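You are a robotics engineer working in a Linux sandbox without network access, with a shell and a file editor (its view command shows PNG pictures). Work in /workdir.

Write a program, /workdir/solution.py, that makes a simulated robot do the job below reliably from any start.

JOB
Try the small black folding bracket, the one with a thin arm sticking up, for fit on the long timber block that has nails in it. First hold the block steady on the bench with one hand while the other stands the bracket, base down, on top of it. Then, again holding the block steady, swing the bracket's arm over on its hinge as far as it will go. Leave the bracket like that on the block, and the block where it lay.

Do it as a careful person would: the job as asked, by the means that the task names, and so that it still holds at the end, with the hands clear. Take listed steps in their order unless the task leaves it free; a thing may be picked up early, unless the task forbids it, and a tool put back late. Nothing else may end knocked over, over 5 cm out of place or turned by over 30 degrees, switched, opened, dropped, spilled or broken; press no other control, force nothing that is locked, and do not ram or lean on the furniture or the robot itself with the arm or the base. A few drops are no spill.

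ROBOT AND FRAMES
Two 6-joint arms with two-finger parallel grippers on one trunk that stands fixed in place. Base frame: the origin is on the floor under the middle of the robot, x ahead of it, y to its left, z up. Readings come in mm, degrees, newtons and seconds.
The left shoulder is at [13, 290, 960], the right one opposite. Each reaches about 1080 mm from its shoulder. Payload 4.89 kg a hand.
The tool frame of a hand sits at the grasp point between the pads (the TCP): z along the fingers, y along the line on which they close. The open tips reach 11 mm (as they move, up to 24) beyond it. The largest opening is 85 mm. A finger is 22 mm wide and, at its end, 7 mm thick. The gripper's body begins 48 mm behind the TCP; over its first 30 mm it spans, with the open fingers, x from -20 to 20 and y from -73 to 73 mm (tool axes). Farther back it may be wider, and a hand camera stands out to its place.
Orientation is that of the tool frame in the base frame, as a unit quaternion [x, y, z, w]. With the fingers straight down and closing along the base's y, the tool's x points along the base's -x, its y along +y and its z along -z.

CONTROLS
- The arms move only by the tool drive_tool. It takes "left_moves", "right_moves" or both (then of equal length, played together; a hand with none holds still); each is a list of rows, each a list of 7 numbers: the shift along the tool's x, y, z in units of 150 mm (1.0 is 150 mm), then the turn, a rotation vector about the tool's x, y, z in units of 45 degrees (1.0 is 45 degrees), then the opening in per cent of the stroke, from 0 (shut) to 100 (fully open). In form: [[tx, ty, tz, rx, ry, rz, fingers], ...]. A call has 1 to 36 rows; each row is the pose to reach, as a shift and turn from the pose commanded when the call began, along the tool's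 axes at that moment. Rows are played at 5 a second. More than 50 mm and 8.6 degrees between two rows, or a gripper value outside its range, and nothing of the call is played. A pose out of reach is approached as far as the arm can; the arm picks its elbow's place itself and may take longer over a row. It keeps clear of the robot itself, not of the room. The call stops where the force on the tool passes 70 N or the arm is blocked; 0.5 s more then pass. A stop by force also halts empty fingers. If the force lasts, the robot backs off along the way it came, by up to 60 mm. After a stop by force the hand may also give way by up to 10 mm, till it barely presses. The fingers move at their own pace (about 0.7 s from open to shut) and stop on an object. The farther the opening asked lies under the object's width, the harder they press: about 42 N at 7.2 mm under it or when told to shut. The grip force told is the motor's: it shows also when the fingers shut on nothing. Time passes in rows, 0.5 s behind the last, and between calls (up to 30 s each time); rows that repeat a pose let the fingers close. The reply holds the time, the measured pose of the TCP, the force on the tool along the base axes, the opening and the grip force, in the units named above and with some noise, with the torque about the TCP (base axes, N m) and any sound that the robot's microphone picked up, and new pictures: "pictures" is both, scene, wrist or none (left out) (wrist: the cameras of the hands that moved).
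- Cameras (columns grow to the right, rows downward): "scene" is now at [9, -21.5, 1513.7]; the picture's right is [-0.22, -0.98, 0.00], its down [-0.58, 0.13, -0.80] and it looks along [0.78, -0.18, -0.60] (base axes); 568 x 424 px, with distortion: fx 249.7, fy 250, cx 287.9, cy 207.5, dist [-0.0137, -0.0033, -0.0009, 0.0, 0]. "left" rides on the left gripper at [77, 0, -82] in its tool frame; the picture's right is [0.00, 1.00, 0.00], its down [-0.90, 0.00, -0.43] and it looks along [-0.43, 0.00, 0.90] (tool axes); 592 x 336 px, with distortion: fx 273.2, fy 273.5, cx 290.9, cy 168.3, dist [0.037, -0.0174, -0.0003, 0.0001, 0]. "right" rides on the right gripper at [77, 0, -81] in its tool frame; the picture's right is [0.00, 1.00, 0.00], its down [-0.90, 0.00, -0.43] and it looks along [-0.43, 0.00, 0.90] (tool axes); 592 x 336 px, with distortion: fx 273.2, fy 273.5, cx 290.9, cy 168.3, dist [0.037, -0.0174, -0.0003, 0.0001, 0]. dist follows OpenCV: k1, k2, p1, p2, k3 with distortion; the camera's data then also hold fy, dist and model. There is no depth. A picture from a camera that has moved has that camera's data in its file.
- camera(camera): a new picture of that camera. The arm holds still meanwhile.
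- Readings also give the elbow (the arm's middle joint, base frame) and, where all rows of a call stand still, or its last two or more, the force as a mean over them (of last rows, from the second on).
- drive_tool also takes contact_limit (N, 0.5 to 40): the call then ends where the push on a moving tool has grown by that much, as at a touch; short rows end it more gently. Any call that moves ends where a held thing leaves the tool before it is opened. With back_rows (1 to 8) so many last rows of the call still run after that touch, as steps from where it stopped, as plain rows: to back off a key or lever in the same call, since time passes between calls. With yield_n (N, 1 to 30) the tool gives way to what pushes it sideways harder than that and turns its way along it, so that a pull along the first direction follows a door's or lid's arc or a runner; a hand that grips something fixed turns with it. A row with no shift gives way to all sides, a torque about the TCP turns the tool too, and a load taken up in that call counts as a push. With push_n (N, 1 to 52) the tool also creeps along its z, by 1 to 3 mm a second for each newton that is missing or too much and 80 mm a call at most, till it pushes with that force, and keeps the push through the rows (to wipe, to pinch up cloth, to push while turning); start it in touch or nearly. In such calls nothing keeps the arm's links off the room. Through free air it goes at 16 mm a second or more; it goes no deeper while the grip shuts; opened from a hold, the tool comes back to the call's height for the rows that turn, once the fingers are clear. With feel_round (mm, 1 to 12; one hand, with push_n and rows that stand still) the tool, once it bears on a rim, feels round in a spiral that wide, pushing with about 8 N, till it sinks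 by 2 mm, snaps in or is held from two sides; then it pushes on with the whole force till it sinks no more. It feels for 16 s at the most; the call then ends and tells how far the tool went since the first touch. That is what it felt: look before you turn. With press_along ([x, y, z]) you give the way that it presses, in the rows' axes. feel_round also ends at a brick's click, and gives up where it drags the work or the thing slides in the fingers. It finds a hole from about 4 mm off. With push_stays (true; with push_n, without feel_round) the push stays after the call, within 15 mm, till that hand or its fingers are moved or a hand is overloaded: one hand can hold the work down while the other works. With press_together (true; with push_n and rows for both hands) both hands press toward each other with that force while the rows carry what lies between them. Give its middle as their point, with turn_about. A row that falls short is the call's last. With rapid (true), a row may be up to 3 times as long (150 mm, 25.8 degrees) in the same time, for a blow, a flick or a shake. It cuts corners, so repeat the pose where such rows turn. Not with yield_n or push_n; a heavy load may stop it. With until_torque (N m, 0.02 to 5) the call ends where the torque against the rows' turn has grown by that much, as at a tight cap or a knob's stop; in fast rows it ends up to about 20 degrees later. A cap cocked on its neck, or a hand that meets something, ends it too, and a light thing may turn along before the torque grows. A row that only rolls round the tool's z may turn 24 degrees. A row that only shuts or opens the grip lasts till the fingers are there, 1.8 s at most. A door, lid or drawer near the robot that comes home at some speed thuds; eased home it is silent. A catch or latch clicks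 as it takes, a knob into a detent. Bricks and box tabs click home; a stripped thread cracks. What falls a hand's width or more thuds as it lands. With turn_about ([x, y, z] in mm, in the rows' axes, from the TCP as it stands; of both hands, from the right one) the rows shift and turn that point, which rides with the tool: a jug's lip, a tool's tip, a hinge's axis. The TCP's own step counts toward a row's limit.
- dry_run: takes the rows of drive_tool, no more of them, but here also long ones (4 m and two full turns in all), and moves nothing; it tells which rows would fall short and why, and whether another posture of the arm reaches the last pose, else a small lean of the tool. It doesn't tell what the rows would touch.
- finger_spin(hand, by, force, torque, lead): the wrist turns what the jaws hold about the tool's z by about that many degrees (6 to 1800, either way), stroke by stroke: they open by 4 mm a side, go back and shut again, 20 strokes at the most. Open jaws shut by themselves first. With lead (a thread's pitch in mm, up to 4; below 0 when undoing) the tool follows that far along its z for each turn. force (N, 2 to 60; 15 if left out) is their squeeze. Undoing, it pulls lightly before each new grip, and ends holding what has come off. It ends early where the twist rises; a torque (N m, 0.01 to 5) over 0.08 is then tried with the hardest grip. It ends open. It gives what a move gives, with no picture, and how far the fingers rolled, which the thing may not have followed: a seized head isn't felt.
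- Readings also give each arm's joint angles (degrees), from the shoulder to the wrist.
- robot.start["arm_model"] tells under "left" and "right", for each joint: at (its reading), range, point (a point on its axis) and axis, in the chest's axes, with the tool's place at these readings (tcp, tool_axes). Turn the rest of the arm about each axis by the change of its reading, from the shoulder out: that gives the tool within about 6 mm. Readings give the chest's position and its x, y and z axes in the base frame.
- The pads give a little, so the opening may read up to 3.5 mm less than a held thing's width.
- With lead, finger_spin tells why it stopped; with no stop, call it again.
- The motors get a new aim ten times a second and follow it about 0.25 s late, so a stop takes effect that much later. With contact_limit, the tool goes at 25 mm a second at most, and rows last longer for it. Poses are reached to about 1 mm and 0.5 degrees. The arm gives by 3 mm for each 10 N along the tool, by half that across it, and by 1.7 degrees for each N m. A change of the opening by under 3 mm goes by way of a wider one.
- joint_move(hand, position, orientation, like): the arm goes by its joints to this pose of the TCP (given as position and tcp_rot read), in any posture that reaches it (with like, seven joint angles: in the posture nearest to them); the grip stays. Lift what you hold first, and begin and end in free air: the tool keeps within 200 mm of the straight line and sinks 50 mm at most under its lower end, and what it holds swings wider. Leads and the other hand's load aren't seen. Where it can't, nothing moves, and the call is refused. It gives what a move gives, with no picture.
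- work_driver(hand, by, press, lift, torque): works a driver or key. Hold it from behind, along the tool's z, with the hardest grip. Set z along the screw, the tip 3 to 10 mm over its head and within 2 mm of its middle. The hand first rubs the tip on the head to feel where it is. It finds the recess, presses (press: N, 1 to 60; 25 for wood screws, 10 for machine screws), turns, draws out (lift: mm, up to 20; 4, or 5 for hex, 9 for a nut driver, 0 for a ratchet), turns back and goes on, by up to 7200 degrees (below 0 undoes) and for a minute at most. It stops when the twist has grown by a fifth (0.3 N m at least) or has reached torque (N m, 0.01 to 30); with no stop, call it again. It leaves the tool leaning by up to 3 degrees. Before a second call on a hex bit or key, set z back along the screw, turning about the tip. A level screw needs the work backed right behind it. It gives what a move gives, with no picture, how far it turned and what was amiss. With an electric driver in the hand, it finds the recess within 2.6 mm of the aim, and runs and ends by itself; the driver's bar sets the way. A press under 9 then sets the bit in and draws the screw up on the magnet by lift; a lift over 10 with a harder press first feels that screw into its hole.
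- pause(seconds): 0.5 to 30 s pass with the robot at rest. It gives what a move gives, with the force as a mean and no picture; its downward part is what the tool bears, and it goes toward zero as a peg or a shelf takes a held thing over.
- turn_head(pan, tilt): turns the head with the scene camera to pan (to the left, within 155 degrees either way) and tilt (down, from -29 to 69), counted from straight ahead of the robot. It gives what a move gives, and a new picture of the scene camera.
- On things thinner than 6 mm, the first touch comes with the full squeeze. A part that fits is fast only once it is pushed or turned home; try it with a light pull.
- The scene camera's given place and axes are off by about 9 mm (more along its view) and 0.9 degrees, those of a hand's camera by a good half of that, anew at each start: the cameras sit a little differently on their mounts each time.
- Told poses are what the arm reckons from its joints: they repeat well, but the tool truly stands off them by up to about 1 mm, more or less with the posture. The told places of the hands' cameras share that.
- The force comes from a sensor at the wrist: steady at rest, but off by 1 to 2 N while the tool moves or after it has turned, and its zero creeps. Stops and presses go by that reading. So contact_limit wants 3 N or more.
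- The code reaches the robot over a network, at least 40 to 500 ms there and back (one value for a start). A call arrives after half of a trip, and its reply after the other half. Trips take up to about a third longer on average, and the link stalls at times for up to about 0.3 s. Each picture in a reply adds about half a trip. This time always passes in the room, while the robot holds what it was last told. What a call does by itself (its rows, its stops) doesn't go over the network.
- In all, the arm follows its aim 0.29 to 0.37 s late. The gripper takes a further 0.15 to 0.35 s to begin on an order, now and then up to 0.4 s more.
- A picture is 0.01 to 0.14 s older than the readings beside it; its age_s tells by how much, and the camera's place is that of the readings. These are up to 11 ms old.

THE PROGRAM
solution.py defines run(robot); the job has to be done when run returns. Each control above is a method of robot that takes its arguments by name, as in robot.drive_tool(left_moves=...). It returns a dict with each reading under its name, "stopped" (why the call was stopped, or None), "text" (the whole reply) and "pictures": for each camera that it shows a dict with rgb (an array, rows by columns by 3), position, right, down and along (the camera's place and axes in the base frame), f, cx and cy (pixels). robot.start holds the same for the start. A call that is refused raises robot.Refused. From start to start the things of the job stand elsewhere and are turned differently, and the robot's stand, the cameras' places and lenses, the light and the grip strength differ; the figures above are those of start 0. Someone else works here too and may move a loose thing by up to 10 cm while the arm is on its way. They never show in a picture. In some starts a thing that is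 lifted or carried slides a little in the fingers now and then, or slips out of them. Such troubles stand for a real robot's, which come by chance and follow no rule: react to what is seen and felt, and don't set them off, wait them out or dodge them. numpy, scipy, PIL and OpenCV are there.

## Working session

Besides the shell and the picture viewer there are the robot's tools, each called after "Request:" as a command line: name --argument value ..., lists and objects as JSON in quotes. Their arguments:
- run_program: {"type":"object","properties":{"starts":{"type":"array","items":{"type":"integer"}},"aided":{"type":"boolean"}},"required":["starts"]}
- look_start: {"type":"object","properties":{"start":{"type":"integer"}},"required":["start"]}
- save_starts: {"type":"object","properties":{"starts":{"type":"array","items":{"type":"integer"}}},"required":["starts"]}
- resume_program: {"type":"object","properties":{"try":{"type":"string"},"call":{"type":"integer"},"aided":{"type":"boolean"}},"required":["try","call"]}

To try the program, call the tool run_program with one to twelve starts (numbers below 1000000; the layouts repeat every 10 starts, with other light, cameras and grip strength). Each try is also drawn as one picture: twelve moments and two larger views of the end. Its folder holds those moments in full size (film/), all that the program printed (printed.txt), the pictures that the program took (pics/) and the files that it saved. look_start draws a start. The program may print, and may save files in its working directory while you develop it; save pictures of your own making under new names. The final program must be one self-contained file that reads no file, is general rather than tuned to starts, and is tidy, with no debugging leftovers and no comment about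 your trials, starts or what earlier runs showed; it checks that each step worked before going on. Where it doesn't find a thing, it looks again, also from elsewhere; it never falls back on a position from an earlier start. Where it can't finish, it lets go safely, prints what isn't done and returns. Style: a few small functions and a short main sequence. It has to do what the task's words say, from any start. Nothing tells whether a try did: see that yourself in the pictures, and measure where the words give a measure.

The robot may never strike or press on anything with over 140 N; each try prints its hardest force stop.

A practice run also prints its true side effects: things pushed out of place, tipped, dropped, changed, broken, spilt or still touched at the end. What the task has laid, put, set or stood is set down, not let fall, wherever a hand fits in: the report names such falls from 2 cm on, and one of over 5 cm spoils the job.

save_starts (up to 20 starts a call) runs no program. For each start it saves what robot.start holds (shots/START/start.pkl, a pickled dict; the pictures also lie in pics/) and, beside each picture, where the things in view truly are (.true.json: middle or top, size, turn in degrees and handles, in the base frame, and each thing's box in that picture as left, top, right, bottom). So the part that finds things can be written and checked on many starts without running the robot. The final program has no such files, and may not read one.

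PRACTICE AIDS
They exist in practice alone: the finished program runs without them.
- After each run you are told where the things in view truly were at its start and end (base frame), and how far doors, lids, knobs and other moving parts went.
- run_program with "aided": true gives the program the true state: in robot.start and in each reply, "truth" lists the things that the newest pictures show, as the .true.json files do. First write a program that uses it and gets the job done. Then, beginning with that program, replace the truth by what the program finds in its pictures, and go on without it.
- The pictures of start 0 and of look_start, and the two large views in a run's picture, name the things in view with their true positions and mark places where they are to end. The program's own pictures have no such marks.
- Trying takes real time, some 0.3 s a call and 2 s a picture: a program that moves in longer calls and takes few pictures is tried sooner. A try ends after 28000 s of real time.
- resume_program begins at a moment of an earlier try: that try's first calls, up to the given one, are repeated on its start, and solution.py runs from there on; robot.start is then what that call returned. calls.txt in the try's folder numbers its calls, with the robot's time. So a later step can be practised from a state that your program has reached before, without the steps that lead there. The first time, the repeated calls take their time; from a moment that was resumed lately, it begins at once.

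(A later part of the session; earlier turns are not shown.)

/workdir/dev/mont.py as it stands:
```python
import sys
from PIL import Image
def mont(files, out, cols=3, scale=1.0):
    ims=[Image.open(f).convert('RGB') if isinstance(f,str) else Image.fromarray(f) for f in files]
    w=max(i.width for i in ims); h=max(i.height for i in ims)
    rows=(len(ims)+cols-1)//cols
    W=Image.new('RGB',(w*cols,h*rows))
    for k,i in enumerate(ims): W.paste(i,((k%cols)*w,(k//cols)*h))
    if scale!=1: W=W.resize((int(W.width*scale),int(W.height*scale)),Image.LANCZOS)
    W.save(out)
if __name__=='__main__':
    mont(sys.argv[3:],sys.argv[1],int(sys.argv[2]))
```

```bash
cd /workdir && ls -la . dev runs && cat dev/build.sh dev/recorder.py dev/replay.py dev/show.py
```

```text
.:
total 2560
drwxr-xr-x  7 agent agent    4096 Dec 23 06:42 .
drwxr-xr-x 22 root  root     4096 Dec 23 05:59 ..
drwxr-xr-x  2 agent agent    4096 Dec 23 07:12 dev
-rw-r--r--  1 agent agent  362265 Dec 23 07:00 m0.png
-rw-r--r--  1 agent agent 2222874 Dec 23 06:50 m1.png
drwxr-xr-x  2 agent agent    4096 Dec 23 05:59 pics
drwxr-xr-x 52 agent agent    4096 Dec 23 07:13 runs
drwxr-xr-x 22 agent agent    4096 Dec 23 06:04 shots
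-rw-r--r--  1 agent agent     195 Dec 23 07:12 solution.py
drwxr-xr-x  3 agent agent    4096 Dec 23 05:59 start0

dev:
total 148
drwxr-xr-x 2 agent agent  4096 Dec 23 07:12 .
drwxr-xr-x 7 agent agent  4096 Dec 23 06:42 ..
-rw-r--r-- 1 agent agent    73 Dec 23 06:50 build.sh
-rw-r--r-- 1 agent agent  6878 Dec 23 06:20 collect.py
-rw-r--r-- 1 agent agent   484 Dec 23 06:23 data.py
-rw-r--r-- 1 agent agent  1349 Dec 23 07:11 grid.py
-rw-r--r-- 1 agent agent  1891 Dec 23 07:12 grid2.py
-rw-r--r-- 1 agent agent  2397 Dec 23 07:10 kin.py
-rw-r--r-- 1 agent agent  2099 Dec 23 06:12 lib.py
-rw-r--r-- 1 agent agent 28471 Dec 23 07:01 main.py
-rw-r--r-- 1 agent agent   551 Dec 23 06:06 mont.py
-rw-r--r-- 1 agent agent   821 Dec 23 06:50 recorder.py
-rw-r--r-- 1 agent agent  1527 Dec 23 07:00 replay.py
-rw-r--r-- 1 agent agent   536 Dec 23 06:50 sheet.py
-rw-r--r-- 1 agent agent   731 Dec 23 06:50 show.py
-rw-r--r-- 1 agent agent   951 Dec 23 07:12 slips.py
-rw-r--r-- 1 agent agent   797 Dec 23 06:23 sum1.py
-rw-r--r-- 1 agent agent  1531 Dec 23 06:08 t1.py
-rw-r--r-- 1 agent agent  1136 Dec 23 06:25 t2.py
-rw-r--r-- 1 agent agent  1936 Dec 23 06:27 t3.py
-rw-r--r-- 1 agent agent  1345 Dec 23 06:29 t4.py
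-rw-r--r-- 1 agent agent  1893 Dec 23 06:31 t5.py
-rw-r--r-- 1 agent agent  1134 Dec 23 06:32 t6.py
-rw-r--r-- 1 agent agent  1183 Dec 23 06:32 t7.py
-rw-r--r-- 1 agent agent  1206 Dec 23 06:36 t8.py
-rw-r--r-- 1 agent agent   921 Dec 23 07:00 t9.py
-rw-r--r-- 1 agent agent 12295 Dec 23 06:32 vision.py

runs:
total 208
drwxr-xr-x 52 agent agent 4096 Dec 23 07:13 .
drwxr-xr-x  7 agent agent 4096 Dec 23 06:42 ..
drwxr-xr-x  4 agent agent 4096 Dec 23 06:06 002_start0
drwxr-xr-x  4 agent agent 4096 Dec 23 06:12 003_start0
drwxr-xr-x  4 agent agent 4096 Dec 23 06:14 004_start0
drwxr-xr-x  4 agent agent 4096 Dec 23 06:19 005_start1
drwxr-xr-x  4 agent agent 4096 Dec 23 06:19 005_start4
drwxr-xr-x  4 agent agent 4096 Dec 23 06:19 005_start8
drwxr-xr-x  4 agent agent 4096 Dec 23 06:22 006_start0
drwxr-xr-x  4 agent agent 4096 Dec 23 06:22 006_start11
drwxr-xr-x  4 agent agent 4096 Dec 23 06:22 006_start14
drwxr-xr-x  4 agent agent 4096 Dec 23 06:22 006_start15
drwxr-xr-x  4 agent agent 4096 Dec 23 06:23 006_start17
drwxr-xr-x  4 agent agent 4096 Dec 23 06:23 006_start18
drwxr-xr-x  4 agent agent 4096 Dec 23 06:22 006_start2
drwxr-xr-x  4 agent agent 4096 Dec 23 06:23 006_start3
drwxr-xr-x  4 agent agent 4096 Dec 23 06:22 006_start5
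drwxr-xr-x  4 agent agent 4096 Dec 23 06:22 006_start6
drwxr-xr-x  4 agent agent 4096 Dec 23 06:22 006_start7
drwxr-xr-x  4 agent agent 4096 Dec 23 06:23 006_start9
drwxr-xr-x  3 agent agent 4096 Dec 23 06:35 007_start5
drwxr-xr-x  4 agent agent 4096 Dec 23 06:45 008_start0
drwxr-xr-x  4 agent agent 4096 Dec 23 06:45 008_start15
drwxr-xr-x  4 agent agent 4096 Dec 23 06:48 009_start100
drwxr-xr-x  4 agent agent 4096 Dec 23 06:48 009_start101
drwxr-xr-x  4 agent agent 4096 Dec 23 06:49 009_start102
drwxr-xr-x  4 agent agent 4096 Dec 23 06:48 009_start103
drwxr-xr-x  4 agent agent 4096 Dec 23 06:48 009_start104
drwxr-xr-x  4 agent agent 4096 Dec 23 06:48 009_start105
drwxr-xr-x  4 agent agent 4096 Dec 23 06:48 009_start106
drwxr-xr-x  4 agent agent 4096 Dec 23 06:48 009_start107
drwxr-xr-x  4 agent agent 4096 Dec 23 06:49 009_start108
drwxr-xr-x  4 agent agent 4096 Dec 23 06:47 009_start109
drwxr-xr-x  4 agent agent 4096 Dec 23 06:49 009_start110
drwxr-xr-x  4 agent agent 4096 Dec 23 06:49 009_start111
drwxr-xr-x  4 agent agent 4096 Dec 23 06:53 010_start104
drwxr-xr-x  4 agent agent 4096 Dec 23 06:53 010_start106
drwxr-xr-x  4 agent agent 4096 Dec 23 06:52 010_start111
drwxr-xr-x  4 agent agent 4096 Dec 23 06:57 011_start104
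drwxr-xr-x  4 agent agent 4096 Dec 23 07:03 012_start102
drwxr-xr-x  4 agent agent 4096 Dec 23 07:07 012_start104
drwxr-xr-x  4 agent agent 4096 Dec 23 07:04 012_start106
drwxr-xr-x  4 agent agent 4096 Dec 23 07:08 012_start108
drwxr-xr-x  4 agent agent 4096 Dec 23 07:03 012_start111
drwxr-xr-x  4 agent agent 4096 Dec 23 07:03 012_start112
drwxr-xr-x  4 agent agent 4096 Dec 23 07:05 012_start113
drwxr-xr-x  4 agent agent 4096 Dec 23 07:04 012_start114
drwxr-xr-x  4 agent agent 4096 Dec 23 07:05 012_start115
drwxr-xr-x  4 agent agent 4096 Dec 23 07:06 012_start116
drwxr-xr-x  4 agent agent 4096 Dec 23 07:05 012_start117
drwxr-xr-x  4 agent agent 4096 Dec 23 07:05 012_start118
drwxr-xr-x  3 agent agent 4096 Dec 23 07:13 013_start114
cat /workdir/dev/main.py /workdir/dev/recorder.py > /workdir/solution.py


# ---- development only: record all calls
_run = run


class _Recorder:
    def __init__(self, robot):
        self._robot, self.log = robot, [("start", {}, dict(robot.start), "")]

    def __getattr__(self, name):
        thing = getattr(self._robot, name)
        if name in ("start", "Refused"):
            return thing

        def call(**options):
            import traceback
            where = ">".join(f.name for f in traceback.extract_stack()[:-1] if f.filename == run.__code__.co_filename)
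            reply = thing(**options)
            self.log.append((name, options, dict(reply), where))
            return reply
        return call


def run(robot):
    import pickle
    recorder = _Recorder(robot)
    try:
        _run(recorder)
    finally:
        pickle.dump(recorder.log, open("log.pkl", "wb"))
"""offline helpers: views + truth from recorded runs"""
import sys,pickle,numpy as np,cv2
sys.path.insert(0,'/workdir/dev')
from main import *
from mont import mont
def load(d):
    log=pickle.load(open('/workdir/runs/'+d+'/log.pkl','rb')); R=dict(log[0][2]); T={}; out={}; mount=np.zeros(6); cal=[]
    for i,(n,o,r,w) in enumerate(log):
        if n=='drive_tool': R.update(r)
        if n=='camera':
            T={**T,**{t['name']:t for t in r.get('truth',[])}}
            if o['camera']=='right':
                v=View(r['pictures']['right'],R['right_gripper_width'],mount); v.where=w; v.truth=T
                v.tool=Pose(np.array(R['right_position']),Rotation.from_quat(R['right_tcp_rot'])); out[i]=v
                if 'measure_block' in w: cal.append(v); top=R['left_position'][2]-24
    block=fit_block(cal[-3:],top,0.7)
    return out,block
def true_br(v):
    t=v.truth['folding bracket']; return Pose(np.array(t['centre'])-18*UP,turn(t['yaw']*UP),v.truth['bracket arm']['now'])
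def err(T,p): return np.round([*T.inverse().at(p.origin),wrap(p.heading()-T.heading()),p.fold-T.fold],1)
def draw(v,pose,crop=130,sc=1):
    im=cv2.resize(v.rgb.astype(np.uint8),None,fx=sc,fy=sc,interpolation=cv2.INTER_CUBIC)
    _,px,_=outline(v,pose)
    for q,ok in zip(px,v.shows(px)): cv2.circle(im,tuple(np.round((q+0.5)*sc-0.5).astype(int)),1,(0,255,0) if ok else (255,0,0),-1)
    c=np.clip(px.mean(0),crop,np.array(v.light.shape[::-1])-crop).astype(int)*sc
    return im[c[1]-crop*sc:c[1]+crop*sc,c[0]-crop*sc:c[0]+crop*sc]
import pickle,sys,numpy as np
log=pickle.load(open(sys.argv[1]+'/log.pkl','rb')); a=int(sys.argv[2]); b=int(sys.argv[3]) if len(sys.argv)>3 else 999
h=sys.argv[4] if len(sys.argv)>4 else 'right'
for i,(name,opt,rep,where) in enumerate(log):
    if not a<=i<=b: continue
    w='>'.join(where.split('>')[3:])
    if name=='camera':
        T={t['name']:t for t in rep.get('truth',[])}; t=T.get('folding bracket',{})
        print(i,'cam',w,t.get('centre'),t.get('yaw'),t.get('tilt'),T.get('bracket arm',{}).get('now')); continue
    print(i,rep['t'],w,rep[h+'_position'],rep[h+'_ft_force'],rep[h+'_gripper_width'],rep[h+'_grip_force'],(rep['stopped'] or '')[:90],[l for l in rep['text'].split('\n') if 'sound' in l or 'heard' in l])
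```

```bash
cd /workdir && cat dev/kin.py dev/grid.py dev/grid2.py dev/slips.py dev/sheet.py dev/mont.py; python dev/show.py runs/012_start104 20 70
```

```text
import pickle, numpy as np, sys
sys.path.insert(0,'/workdir/dev')
from main import *
from scipy.spatial.distance import cdist
M=pickle.load(open('/workdir/runs/012_start116/log.pkl','rb'))[0][2]['arm_model']
def fk(h,q):
    m=M[h]; P=np.array(m['point']+[m['tcp']],float); A=np.array(m['axis']+[[0,0,0]],float); T=np.array(m['tool_axes'],float).T
    for j in range(7):
        if j==2: continue
        R=turn(A[j]/norm(A[j])*(q[j]-m['at'][j])).as_matrix(); P[j+1:]=(P[j+1:]-P[j])@R.T+P[j]; A[j+1:]=A[j+1:]@R.T; T=R@T
    return P+[0,0,960],A,T
def ik(h,st,q0=None):
    q0=np.array(q0 if q0 is not None else [20,20,0,70,110,90,0.]); G=tool_axes(*st[3:]).as_matrix()
    def f(q):
        P,A,T=fk(h,q); return np.r_[P[7]-st[:3],200*(T-G).ravel(),q[2]]
    r=least_squares(f,q0,bounds=([-170,-95,-1,2,-66,-170,-175],[170,112,1,164,273,170,175])); return r.x,norm(r.fun)
def balls(h,q,opening=85):
    P,A,T=fk(h,q); out=[]
    def cap(a,b,r,name):
        for t in np.linspace(0,1,max(2,int(norm(b-a)/15))): out.append((a+(b-a)*t,r,name))
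    t=lambda *v: P[7]+T@np.array(v,float)
    cap(P[3],P[4],42,'fore'); cap(P[4],P[5]+(P[5]-P[4])*0.15,42,'w1'); w=P[6]+T[:,2]*-100; cap(P[5],w+(w-P[5])*0.15,42,'w2'); cap(t(0,0,-257),t(0,0,-110),40,'w3')
    hw=53 if opening>30 else 35
    cap(t(0,-hw,-60),t(0,hw,-60),20,'body'); cap(t(77,-40,-95),t(77,40,-95),22,'cam')
    for s in(-1,1): cap(t(0,s*hw,-50),t(0,s*(opening/2+3),10),11,'finger')
    return out
def gap(ql,qr,ol=0,orr=85):
    a,b=balls('left',ql,ol),balls('right',qr,orr); D=cdist([x[0] for x in a],[x[0] for x in b])-np.array([x[1] for x in a])[:,None]-np.array([x[1] for x in b])
    i,j=np.unravel_index(D.argmin(),D.shape); return round(D[i,j]),a[i][2],b[j][2]
if __name__=='__main__':
    for s in (116,106,117,114,118,112,113,115,111):
        log=pickle.load(open(f'/workdir/runs/012_start{s}/log.pkl','rb')); o=[]; e=[]
        for i,(n,opt,r,w) in enumerate(log):
            if n=='drive_tool':
                g=gap(r['left_joint angles'],r['right_joint angles'],r['left_gripper_width'],r['right_gripper_width'])
                if g[0]<45: o.append(f"{i}{w.split('>')[3][:6]}:{g[0]}{g[1]}/{g[2]}")
                if r['right_joint angles'][3]<30: e.append(f"{i}{w.split('>')[3][:6]}:{r['right_joint angles'][3]:.0f}")
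        print(s,*o,'| elbow',*e)
    print(fk('right',r['right_joint angles'])[0][7],r['right_position'])
from kin import *
from itertools import product
def reach(h,st):
    """distance shoulder-wrist1 for the usual posture; limit 817"""
    z=tool_axes(*st[3:]).apply(UP); W=np.array(st[:3])-242*z-[60,420 if h=='left' else -420,960]
    rho=np.hypot(*W[:2]); a=bearing(W)+np.degrees(np.arcsin(131/rho))*(1 if h=='left' else -1); u=unit(a); n=unit(a+90)
    d=np.cross(z,n); d/=norm(d)
    if d@u<0: d=-d
    return np.hypot(W@u-100*d@u,W[2]-100*d[2])
def look(place,heading,lean,distance): return np.array([*place-tool_axes(heading,lean).apply(CAMERA+distance*CAMERA_AXIS),heading,lean])
if __name__=='__main__':
  st=[700,100,1100,40,25]; q,r=ik('right',st); print(reach('right',st),q[3],np.sqrt(425**2+392**2+2*425*392*np.cos(np.radians(q[3]))))
  for rule in ('45','clip'):
    print(rule)
    for x,y in ((640,40),(750,40),(640,270),(700,260),(750,200),(750,280),(800,300)):
        o=[]
        for ahead in (-32,-15,0,15,32):
            spot=np.array([x,y,1010.])-41*unit(ahead+90); rad=bearing(spot-[13,-290,0]); h=ahead+45 if rule=='45' else np.clip(rad,ahead,ahead+45)
            need=next((L for L in range(15,61,5) if max(reach('right',[*(spot+UP*145+unit(h)*18),h,L]),reach('right',[*(spot+UP*165+unit(h)*35),h,L]))<808),99)
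            o.append(f"r{norm(spot[:2]-[13,-290]):.0f} d{h-rad:.0f} L{need}")
        print((x,y),' | '.join(o))
from grid import *
from multiprocessing import Pool
def case(a):
    x,y,ahead,lh,ll=a; c=np.array([x,y,1010.]); u=unit(ahead+90); out={}
    tip=c+turn(ahead*UP).apply([-20,127,0]); L=[*(tip-24*tool_axes(ahead+lh,ll).apply(UP)),ahead+lh,ll]
    ql,r=ik('left',L,[10,20,0,80,110,90,lh]); out['left']=(round(reach('left',L)),round(r),round(ql[6]))
    spot=c-41*u; outw=bearing(spot-[13,-290,0]); lean=np.clip(25+(norm(spot[:2]-[13,-290])-790)/4,25,50); h=ahead+45
    S={f'v{i}':look(c+l*u,ahead+s,le,d) for i,(l,s,le,d) in enumerate(BLOCK_VIEWS['right'])}
    S['insp']=look(spot+40*UP,outw+50+np.clip(wrap(h+40-outw,180),-45,45),20,270)
    for sense in (0,180):
        B=Pose(spot-7.5*unit(h+sense),turn((h+sense)*UP)); zt=tool_axes(h,lean).apply(UP)
        S[f'over{sense}']=np.array([*B.at(GRIP_POINT)-5*zt+60*UP,h,lean]); S[f'back{sense}']=np.array([*B.at(GRIP_POINT)-80*zt,h,lean])
        import main; main.LEAN=lean
        S[f'f0{sense}']=push_stance(B,h,-8)+[*50*UP-10*unit(h+sense),0,0]; S[f'f1{sense}']=push_stance(B,h,55); S[f'up{sense}']=push_stance(B,h,55)+[0,0,80,0,0]
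    g={k:gap(ql,ik('right',s)[0],0,85 if k[0] in 'vi' else 50 if k[0]=='b' else 5) for k,s in S.items()}; R={k:round(reach('right',s)) for k,s in S.items()}
    k=min(g,key=g.get); return f"{a[:3]} left {out['left']} lean {lean:.0f} gap {k}{g[k]} far {[(k,v) for k,v in R.items() if v>812]}"
if __name__=='__main__':
  with Pool(2) as p:
    for lh,ll in ((-60,20),):
        print(lh,ll); print('\n'.join(p.map(case,[(x,y,a,lh,ll) for x,y in ((630,30),(750,30),(640,270),(740,260)) for a in (-32,0,32)])))
  for P in ((560,-400),(810,-100),(810,-400),(880,-150),(560,-80)):
    o=bearing(np.array(P)-[13,-290]); print(P,[round(reach('right',look(np.array([*P,980.]),o+s,20,270))) for s in (5,50,95)],[[round(reach('right',[*P,z,o+s,l])) for s in(-90,0,90)] for z,l in ((1024,25),(1154,25),(1154,45))])
import pickle,sys,glob,numpy as np
for d in sorted(sum((glob.glob('/workdir/runs/'+p) for p in sys.argv[1:]),[])):
    log=pickle.load(open(d+'/log.pkl','rb')); o=[]; was=False; pend=None; first=None; blk=[]
    for i,(n,opt,r,w) in enumerate(log):
        if n=='drive_tool':
            holds=4<r['right_gripper_width']<40 and r['right_grip_force']>5
            if was and r['right_gripper_width']<4: pend=f"{i}:lost@{[round(v) for v in r['right_position']]}"
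            was=holds
        T={t['name']:t for t in r.get('truth',[])}; t=T.get('folding bracket')
        if 'timber block' in T: blk.append(T['timber block']['centre'])
        if pend and t and n=='camera': o.append(f"{pend}->{[round(v) for v in t['centre']]} yaw{t['yaw']:.0f} tilt{t['tilt']} f{T.get('bracket arm',{}).get('now')}"); pend=None
    if blk and np.ptp(blk,axis=0).max()>3: o.append(f"BLOCK MOVED {np.ptp(blk,axis=0)}")
    if o: print(d.split('/')[-1],*o,sep='\n   ')
import sys,glob
from PIL import Image, ImageDraw
d=sys.argv[1]; first=int(sys.argv[2]); out=sys.argv[3]; last=int(sys.argv[4]) if len(sys.argv)>4 else 999
fs=[f for f in sorted(glob.glob(d+'/pics/*_right.png')) if first<=int(f.split('/')[-1][:3])<=last]
w,h=400,227; cols=4; W=Image.new('RGB',(w*cols,h*((len(fs)+cols-1)//cols)))
for k,f in enumerate(fs):
    im=Image.open(f).convert('RGB').resize((w,h),Image.LANCZOS); ImageDraw.Draw(im).text((3,3),f.split('/')[-1],fill=(255,255,0)); W.paste(im,((k%cols)*w,(k//cols)*h))
W.save(out)
import sys
from PIL import Image
def mont(files, out, cols=3, scale=1.0):
    ims=[Image.open(f).convert('RGB') if isinstance(f,str) else Image.fromarray(f) for f in files]
    w=max(i.width for i in ims); h=max(i.height for i in ims)
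    rows=(len(ims)+cols-1)//cols
    W=Image.new('RGB',(w*cols,h*rows))
    for k,i in enumerate(ims): W.paste(i,((k%cols)*w,(k//cols)*h))
    if scale!=1: W=W.resize((int(W.width*scale),int(W.height*scale)),Image.LANCZOS)
    W.save(out)
if __name__=='__main__':
    mont(sys.argv[3:],sys.argv[1],int(sys.argv[2]))
20 cam find_bracket>look_from>view [781.0, -189.0, 958.0] 37.0 0 0.0
21 39.8 find_bracket>inspect_bracket>look_at>look_from>move>follow [707.9, -134.4, 1119.7] [-0.5, -1.4, 0.4] 85.3 0.0  []
22 cam find_bracket>inspect_bracket>look_at>look_from>view [781.0, -189.0, 958.0] 37.0 0 0.0
23 43.1 pick>move>follow [746.1, -217.4, 1091.8] [0.0, 2.5, -0.1] 51.2 0.1  []
24 cam pick>view [781.0, -189.0, 958.0] 37.0 0 0.0
25 47.1 pick>move>follow [770.0, -198.1, 1025.2] [-0.4, 0.7, 0.4] 51.2 0.0  []
26 cam pick>view [781.0, -189.0, 958.0] 37.0 0 0.0
27 48.8 pick>grip>follow [769.7, -198.2, 1025.0] [-0.7, 0.7, 0.4] 8.1 35.7  []
28 50.8 carry>bring>move>follow [769.8, -198.1, 1155.0] [0.4, -0.1, -0.1] 0.0 28.9  []
29 53.1 carry>let_go>grip>follow [769.5, -198.5, 1154.5] [0.0, 0.1, -0.4] 51.5 0.1  []
30 54.3 carry>let_go>shift>move>follow [744.2, -216.9, 1221.9] [-0.5, 0.8, -0.1] 51.5 0.0  []
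31 57.0 inspect_bracket>look_at>look_from>move>follow [707.1, -134.7, 1119.7] [-1.2, -2.6, 1.0] 85.3 0.0  []
32 cam inspect_bracket>look_at>look_from>view [783.0, -188.0, 958.0] 37.0 0 7.1
33 60.3 pick>move>follow [753.8, -211.6, 1088.1] [-0.2, 0.4, -0.3] 51.2 0.1  []
34 cam pick>view [783.0, -188.0, 958.0] 37.0 0 7.1
35 64.3 pick>move>follow [778.0, -192.7, 1021.1] [-0.1, 0.1, 0.1] 51.2 0.1  []
36 cam pick>view [783.0, -188.0, 958.0] 37.0 0 7.1
37 66.6 pick>grip>follow [777.9, -192.8, 1021.5] [0.2, 1.0, 1.5] 8.1 35.6  []
38 68.5 carry>bring>move>follow [778.0, -192.5, 1149.9] [-0.1, 0.2, -2.5] 8.1 35.2  []
39 cam carry>bring>view [783.0, -188.0, 1082.0] 36.0 6 1.0
40 70.0 carry>bring>move>follow [772.2, -197.6, 1155.5] [0.4, 0.2, -3.1] 8.1 35.7  []
41 cam carry>bring>view [782.0, -189.0, 1088.0] 37.0 1 -0.0
42 73.9 carry>bring>move>follow [721.4, 91.7, 1154.7] [0.2, 0.5, -0.5] 0.0 28.2 stopped in row 14 (right hand): the held thing left the tool; the commanded pose is now th ['heard: thud']
43 75.4 carry>let_go>grip>follow [721.5, 90.1, 1154.7] [0.6, 0.3, 0.2] 51.5 0.0  []
44 76.5 carry>let_go>shift>move>follow [696.9, 60.4, 1218.2] [0.2, 0.7, -0.1] 51.5 0.0  []
45 79.3 inspect_bracket>look_at>look_from>move>follow [641.4, 127.4, 1189.6] [-0.8, -2.5, 1.1] 85.3 0.1  []
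46 cam inspect_bracket>look_at>look_from>view [774.0, -6.0, 956.0] 59.0 90 10.2
47 96.0 pick>move>follow [759.4, -27.4, 1077.3] [0.8, 0.7, 0.6] 51.2 0.0  []
48 cam pick>view [774.0, -6.0, 956.0] 59.0 90 10.2
49 99.7 inspect_bracket>look_at>look_from>move>follow [689.6, 31.8, 1119.8] [-0.2, -2.3, 0.0] 85.3 0.1  []
50 cam inspect_bracket>look_at>look_from>view [774.0, -6.0, 956.0] 59.0 90 10.2
51 112.2 pick>move>follow [768.0, -12.5, 1038.5] [0.0, 0.7, -0.1] 51.2 0.0  []
52 cam pick>view [774.0, -6.0, 956.0] 59.0 90 10.2
53 115.7 inspect_bracket>look_at>look_from>move>follow [688.5, 31.4, 1119.7] [-0.3, -2.3, -0.6] 85.3 0.1  []
54 cam inspect_bracket>look_at>look_from>view [774.0, -6.0, 956.0] 59.0 90 10.2
55 129.2 pick>move>follow [768.7, -14.1, 1038.4] [-0.1, 1.3, -0.1] 51.2 0.1  []
56 cam pick>view [774.0, -6.0, 956.0] 59.0 90 10.2
57 132.7 inspect_bracket>look_at>look_from>move>follow [688.1, 30.8, 1120.0] [0.0, -2.0, -0.1] 85.3 0.0  []
58 cam inspect_bracket>look_at>look_from>view [774.0, -6.0, 956.0] 59.0 90 10.2
59 147.6 pick>move>follow [768.3, -14.2, 1037.9] [0.2, 1.1, 0.0] 51.2 0.0  []
60 cam pick>view [774.0, -6.0, 956.0] 59.0 90 10.2
61 151.1 inspect_bracket>look_at>look_from>move>follow [688.4, 30.9, 1119.8] [-1.4, -2.8, 0.0] 85.3 0.1  []
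62 cam inspect_bracket>look_at>look_from>view [774.0, -6.0, 956.0] 59.0 90 10.2
63 165.7 pick>move>follow [768.1, -14.0, 1038.4] [0.8, 1.2, -0.4] 51.2 0.2  []
64 cam pick>view [774.0, -6.0, 956.0] 59.0 90 10.2
65 169.1 inspect_bracket>look_at>look_from>move>follow [688.6, 31.9, 1118.7] [-0.9, -2.3, 0.4] 85.3 0.0  []
66 cam inspect_bracket>look_at>look_from>view [774.0, -6.0, 956.0] 59.0 90 10.2
67 179.6 pick>move>follow [768.3, -14.6, 1040.0] [0.6, 0.1, 0.3] 51.2 0.0  []
68 cam pick>view [774.0, -6.0, 956.0] 59.0 90 10.2
69 183.1 inspect_bracket>look_at>look_from>move>follow [687.9, 31.3, 1120.2] [-0.7, -2.1, 0.5] 85.3 0.0  []
70 cam inspect_bracket>look_at>look_from>view [774.0, -6.0, 956.0] 59.0 90 10.2
```

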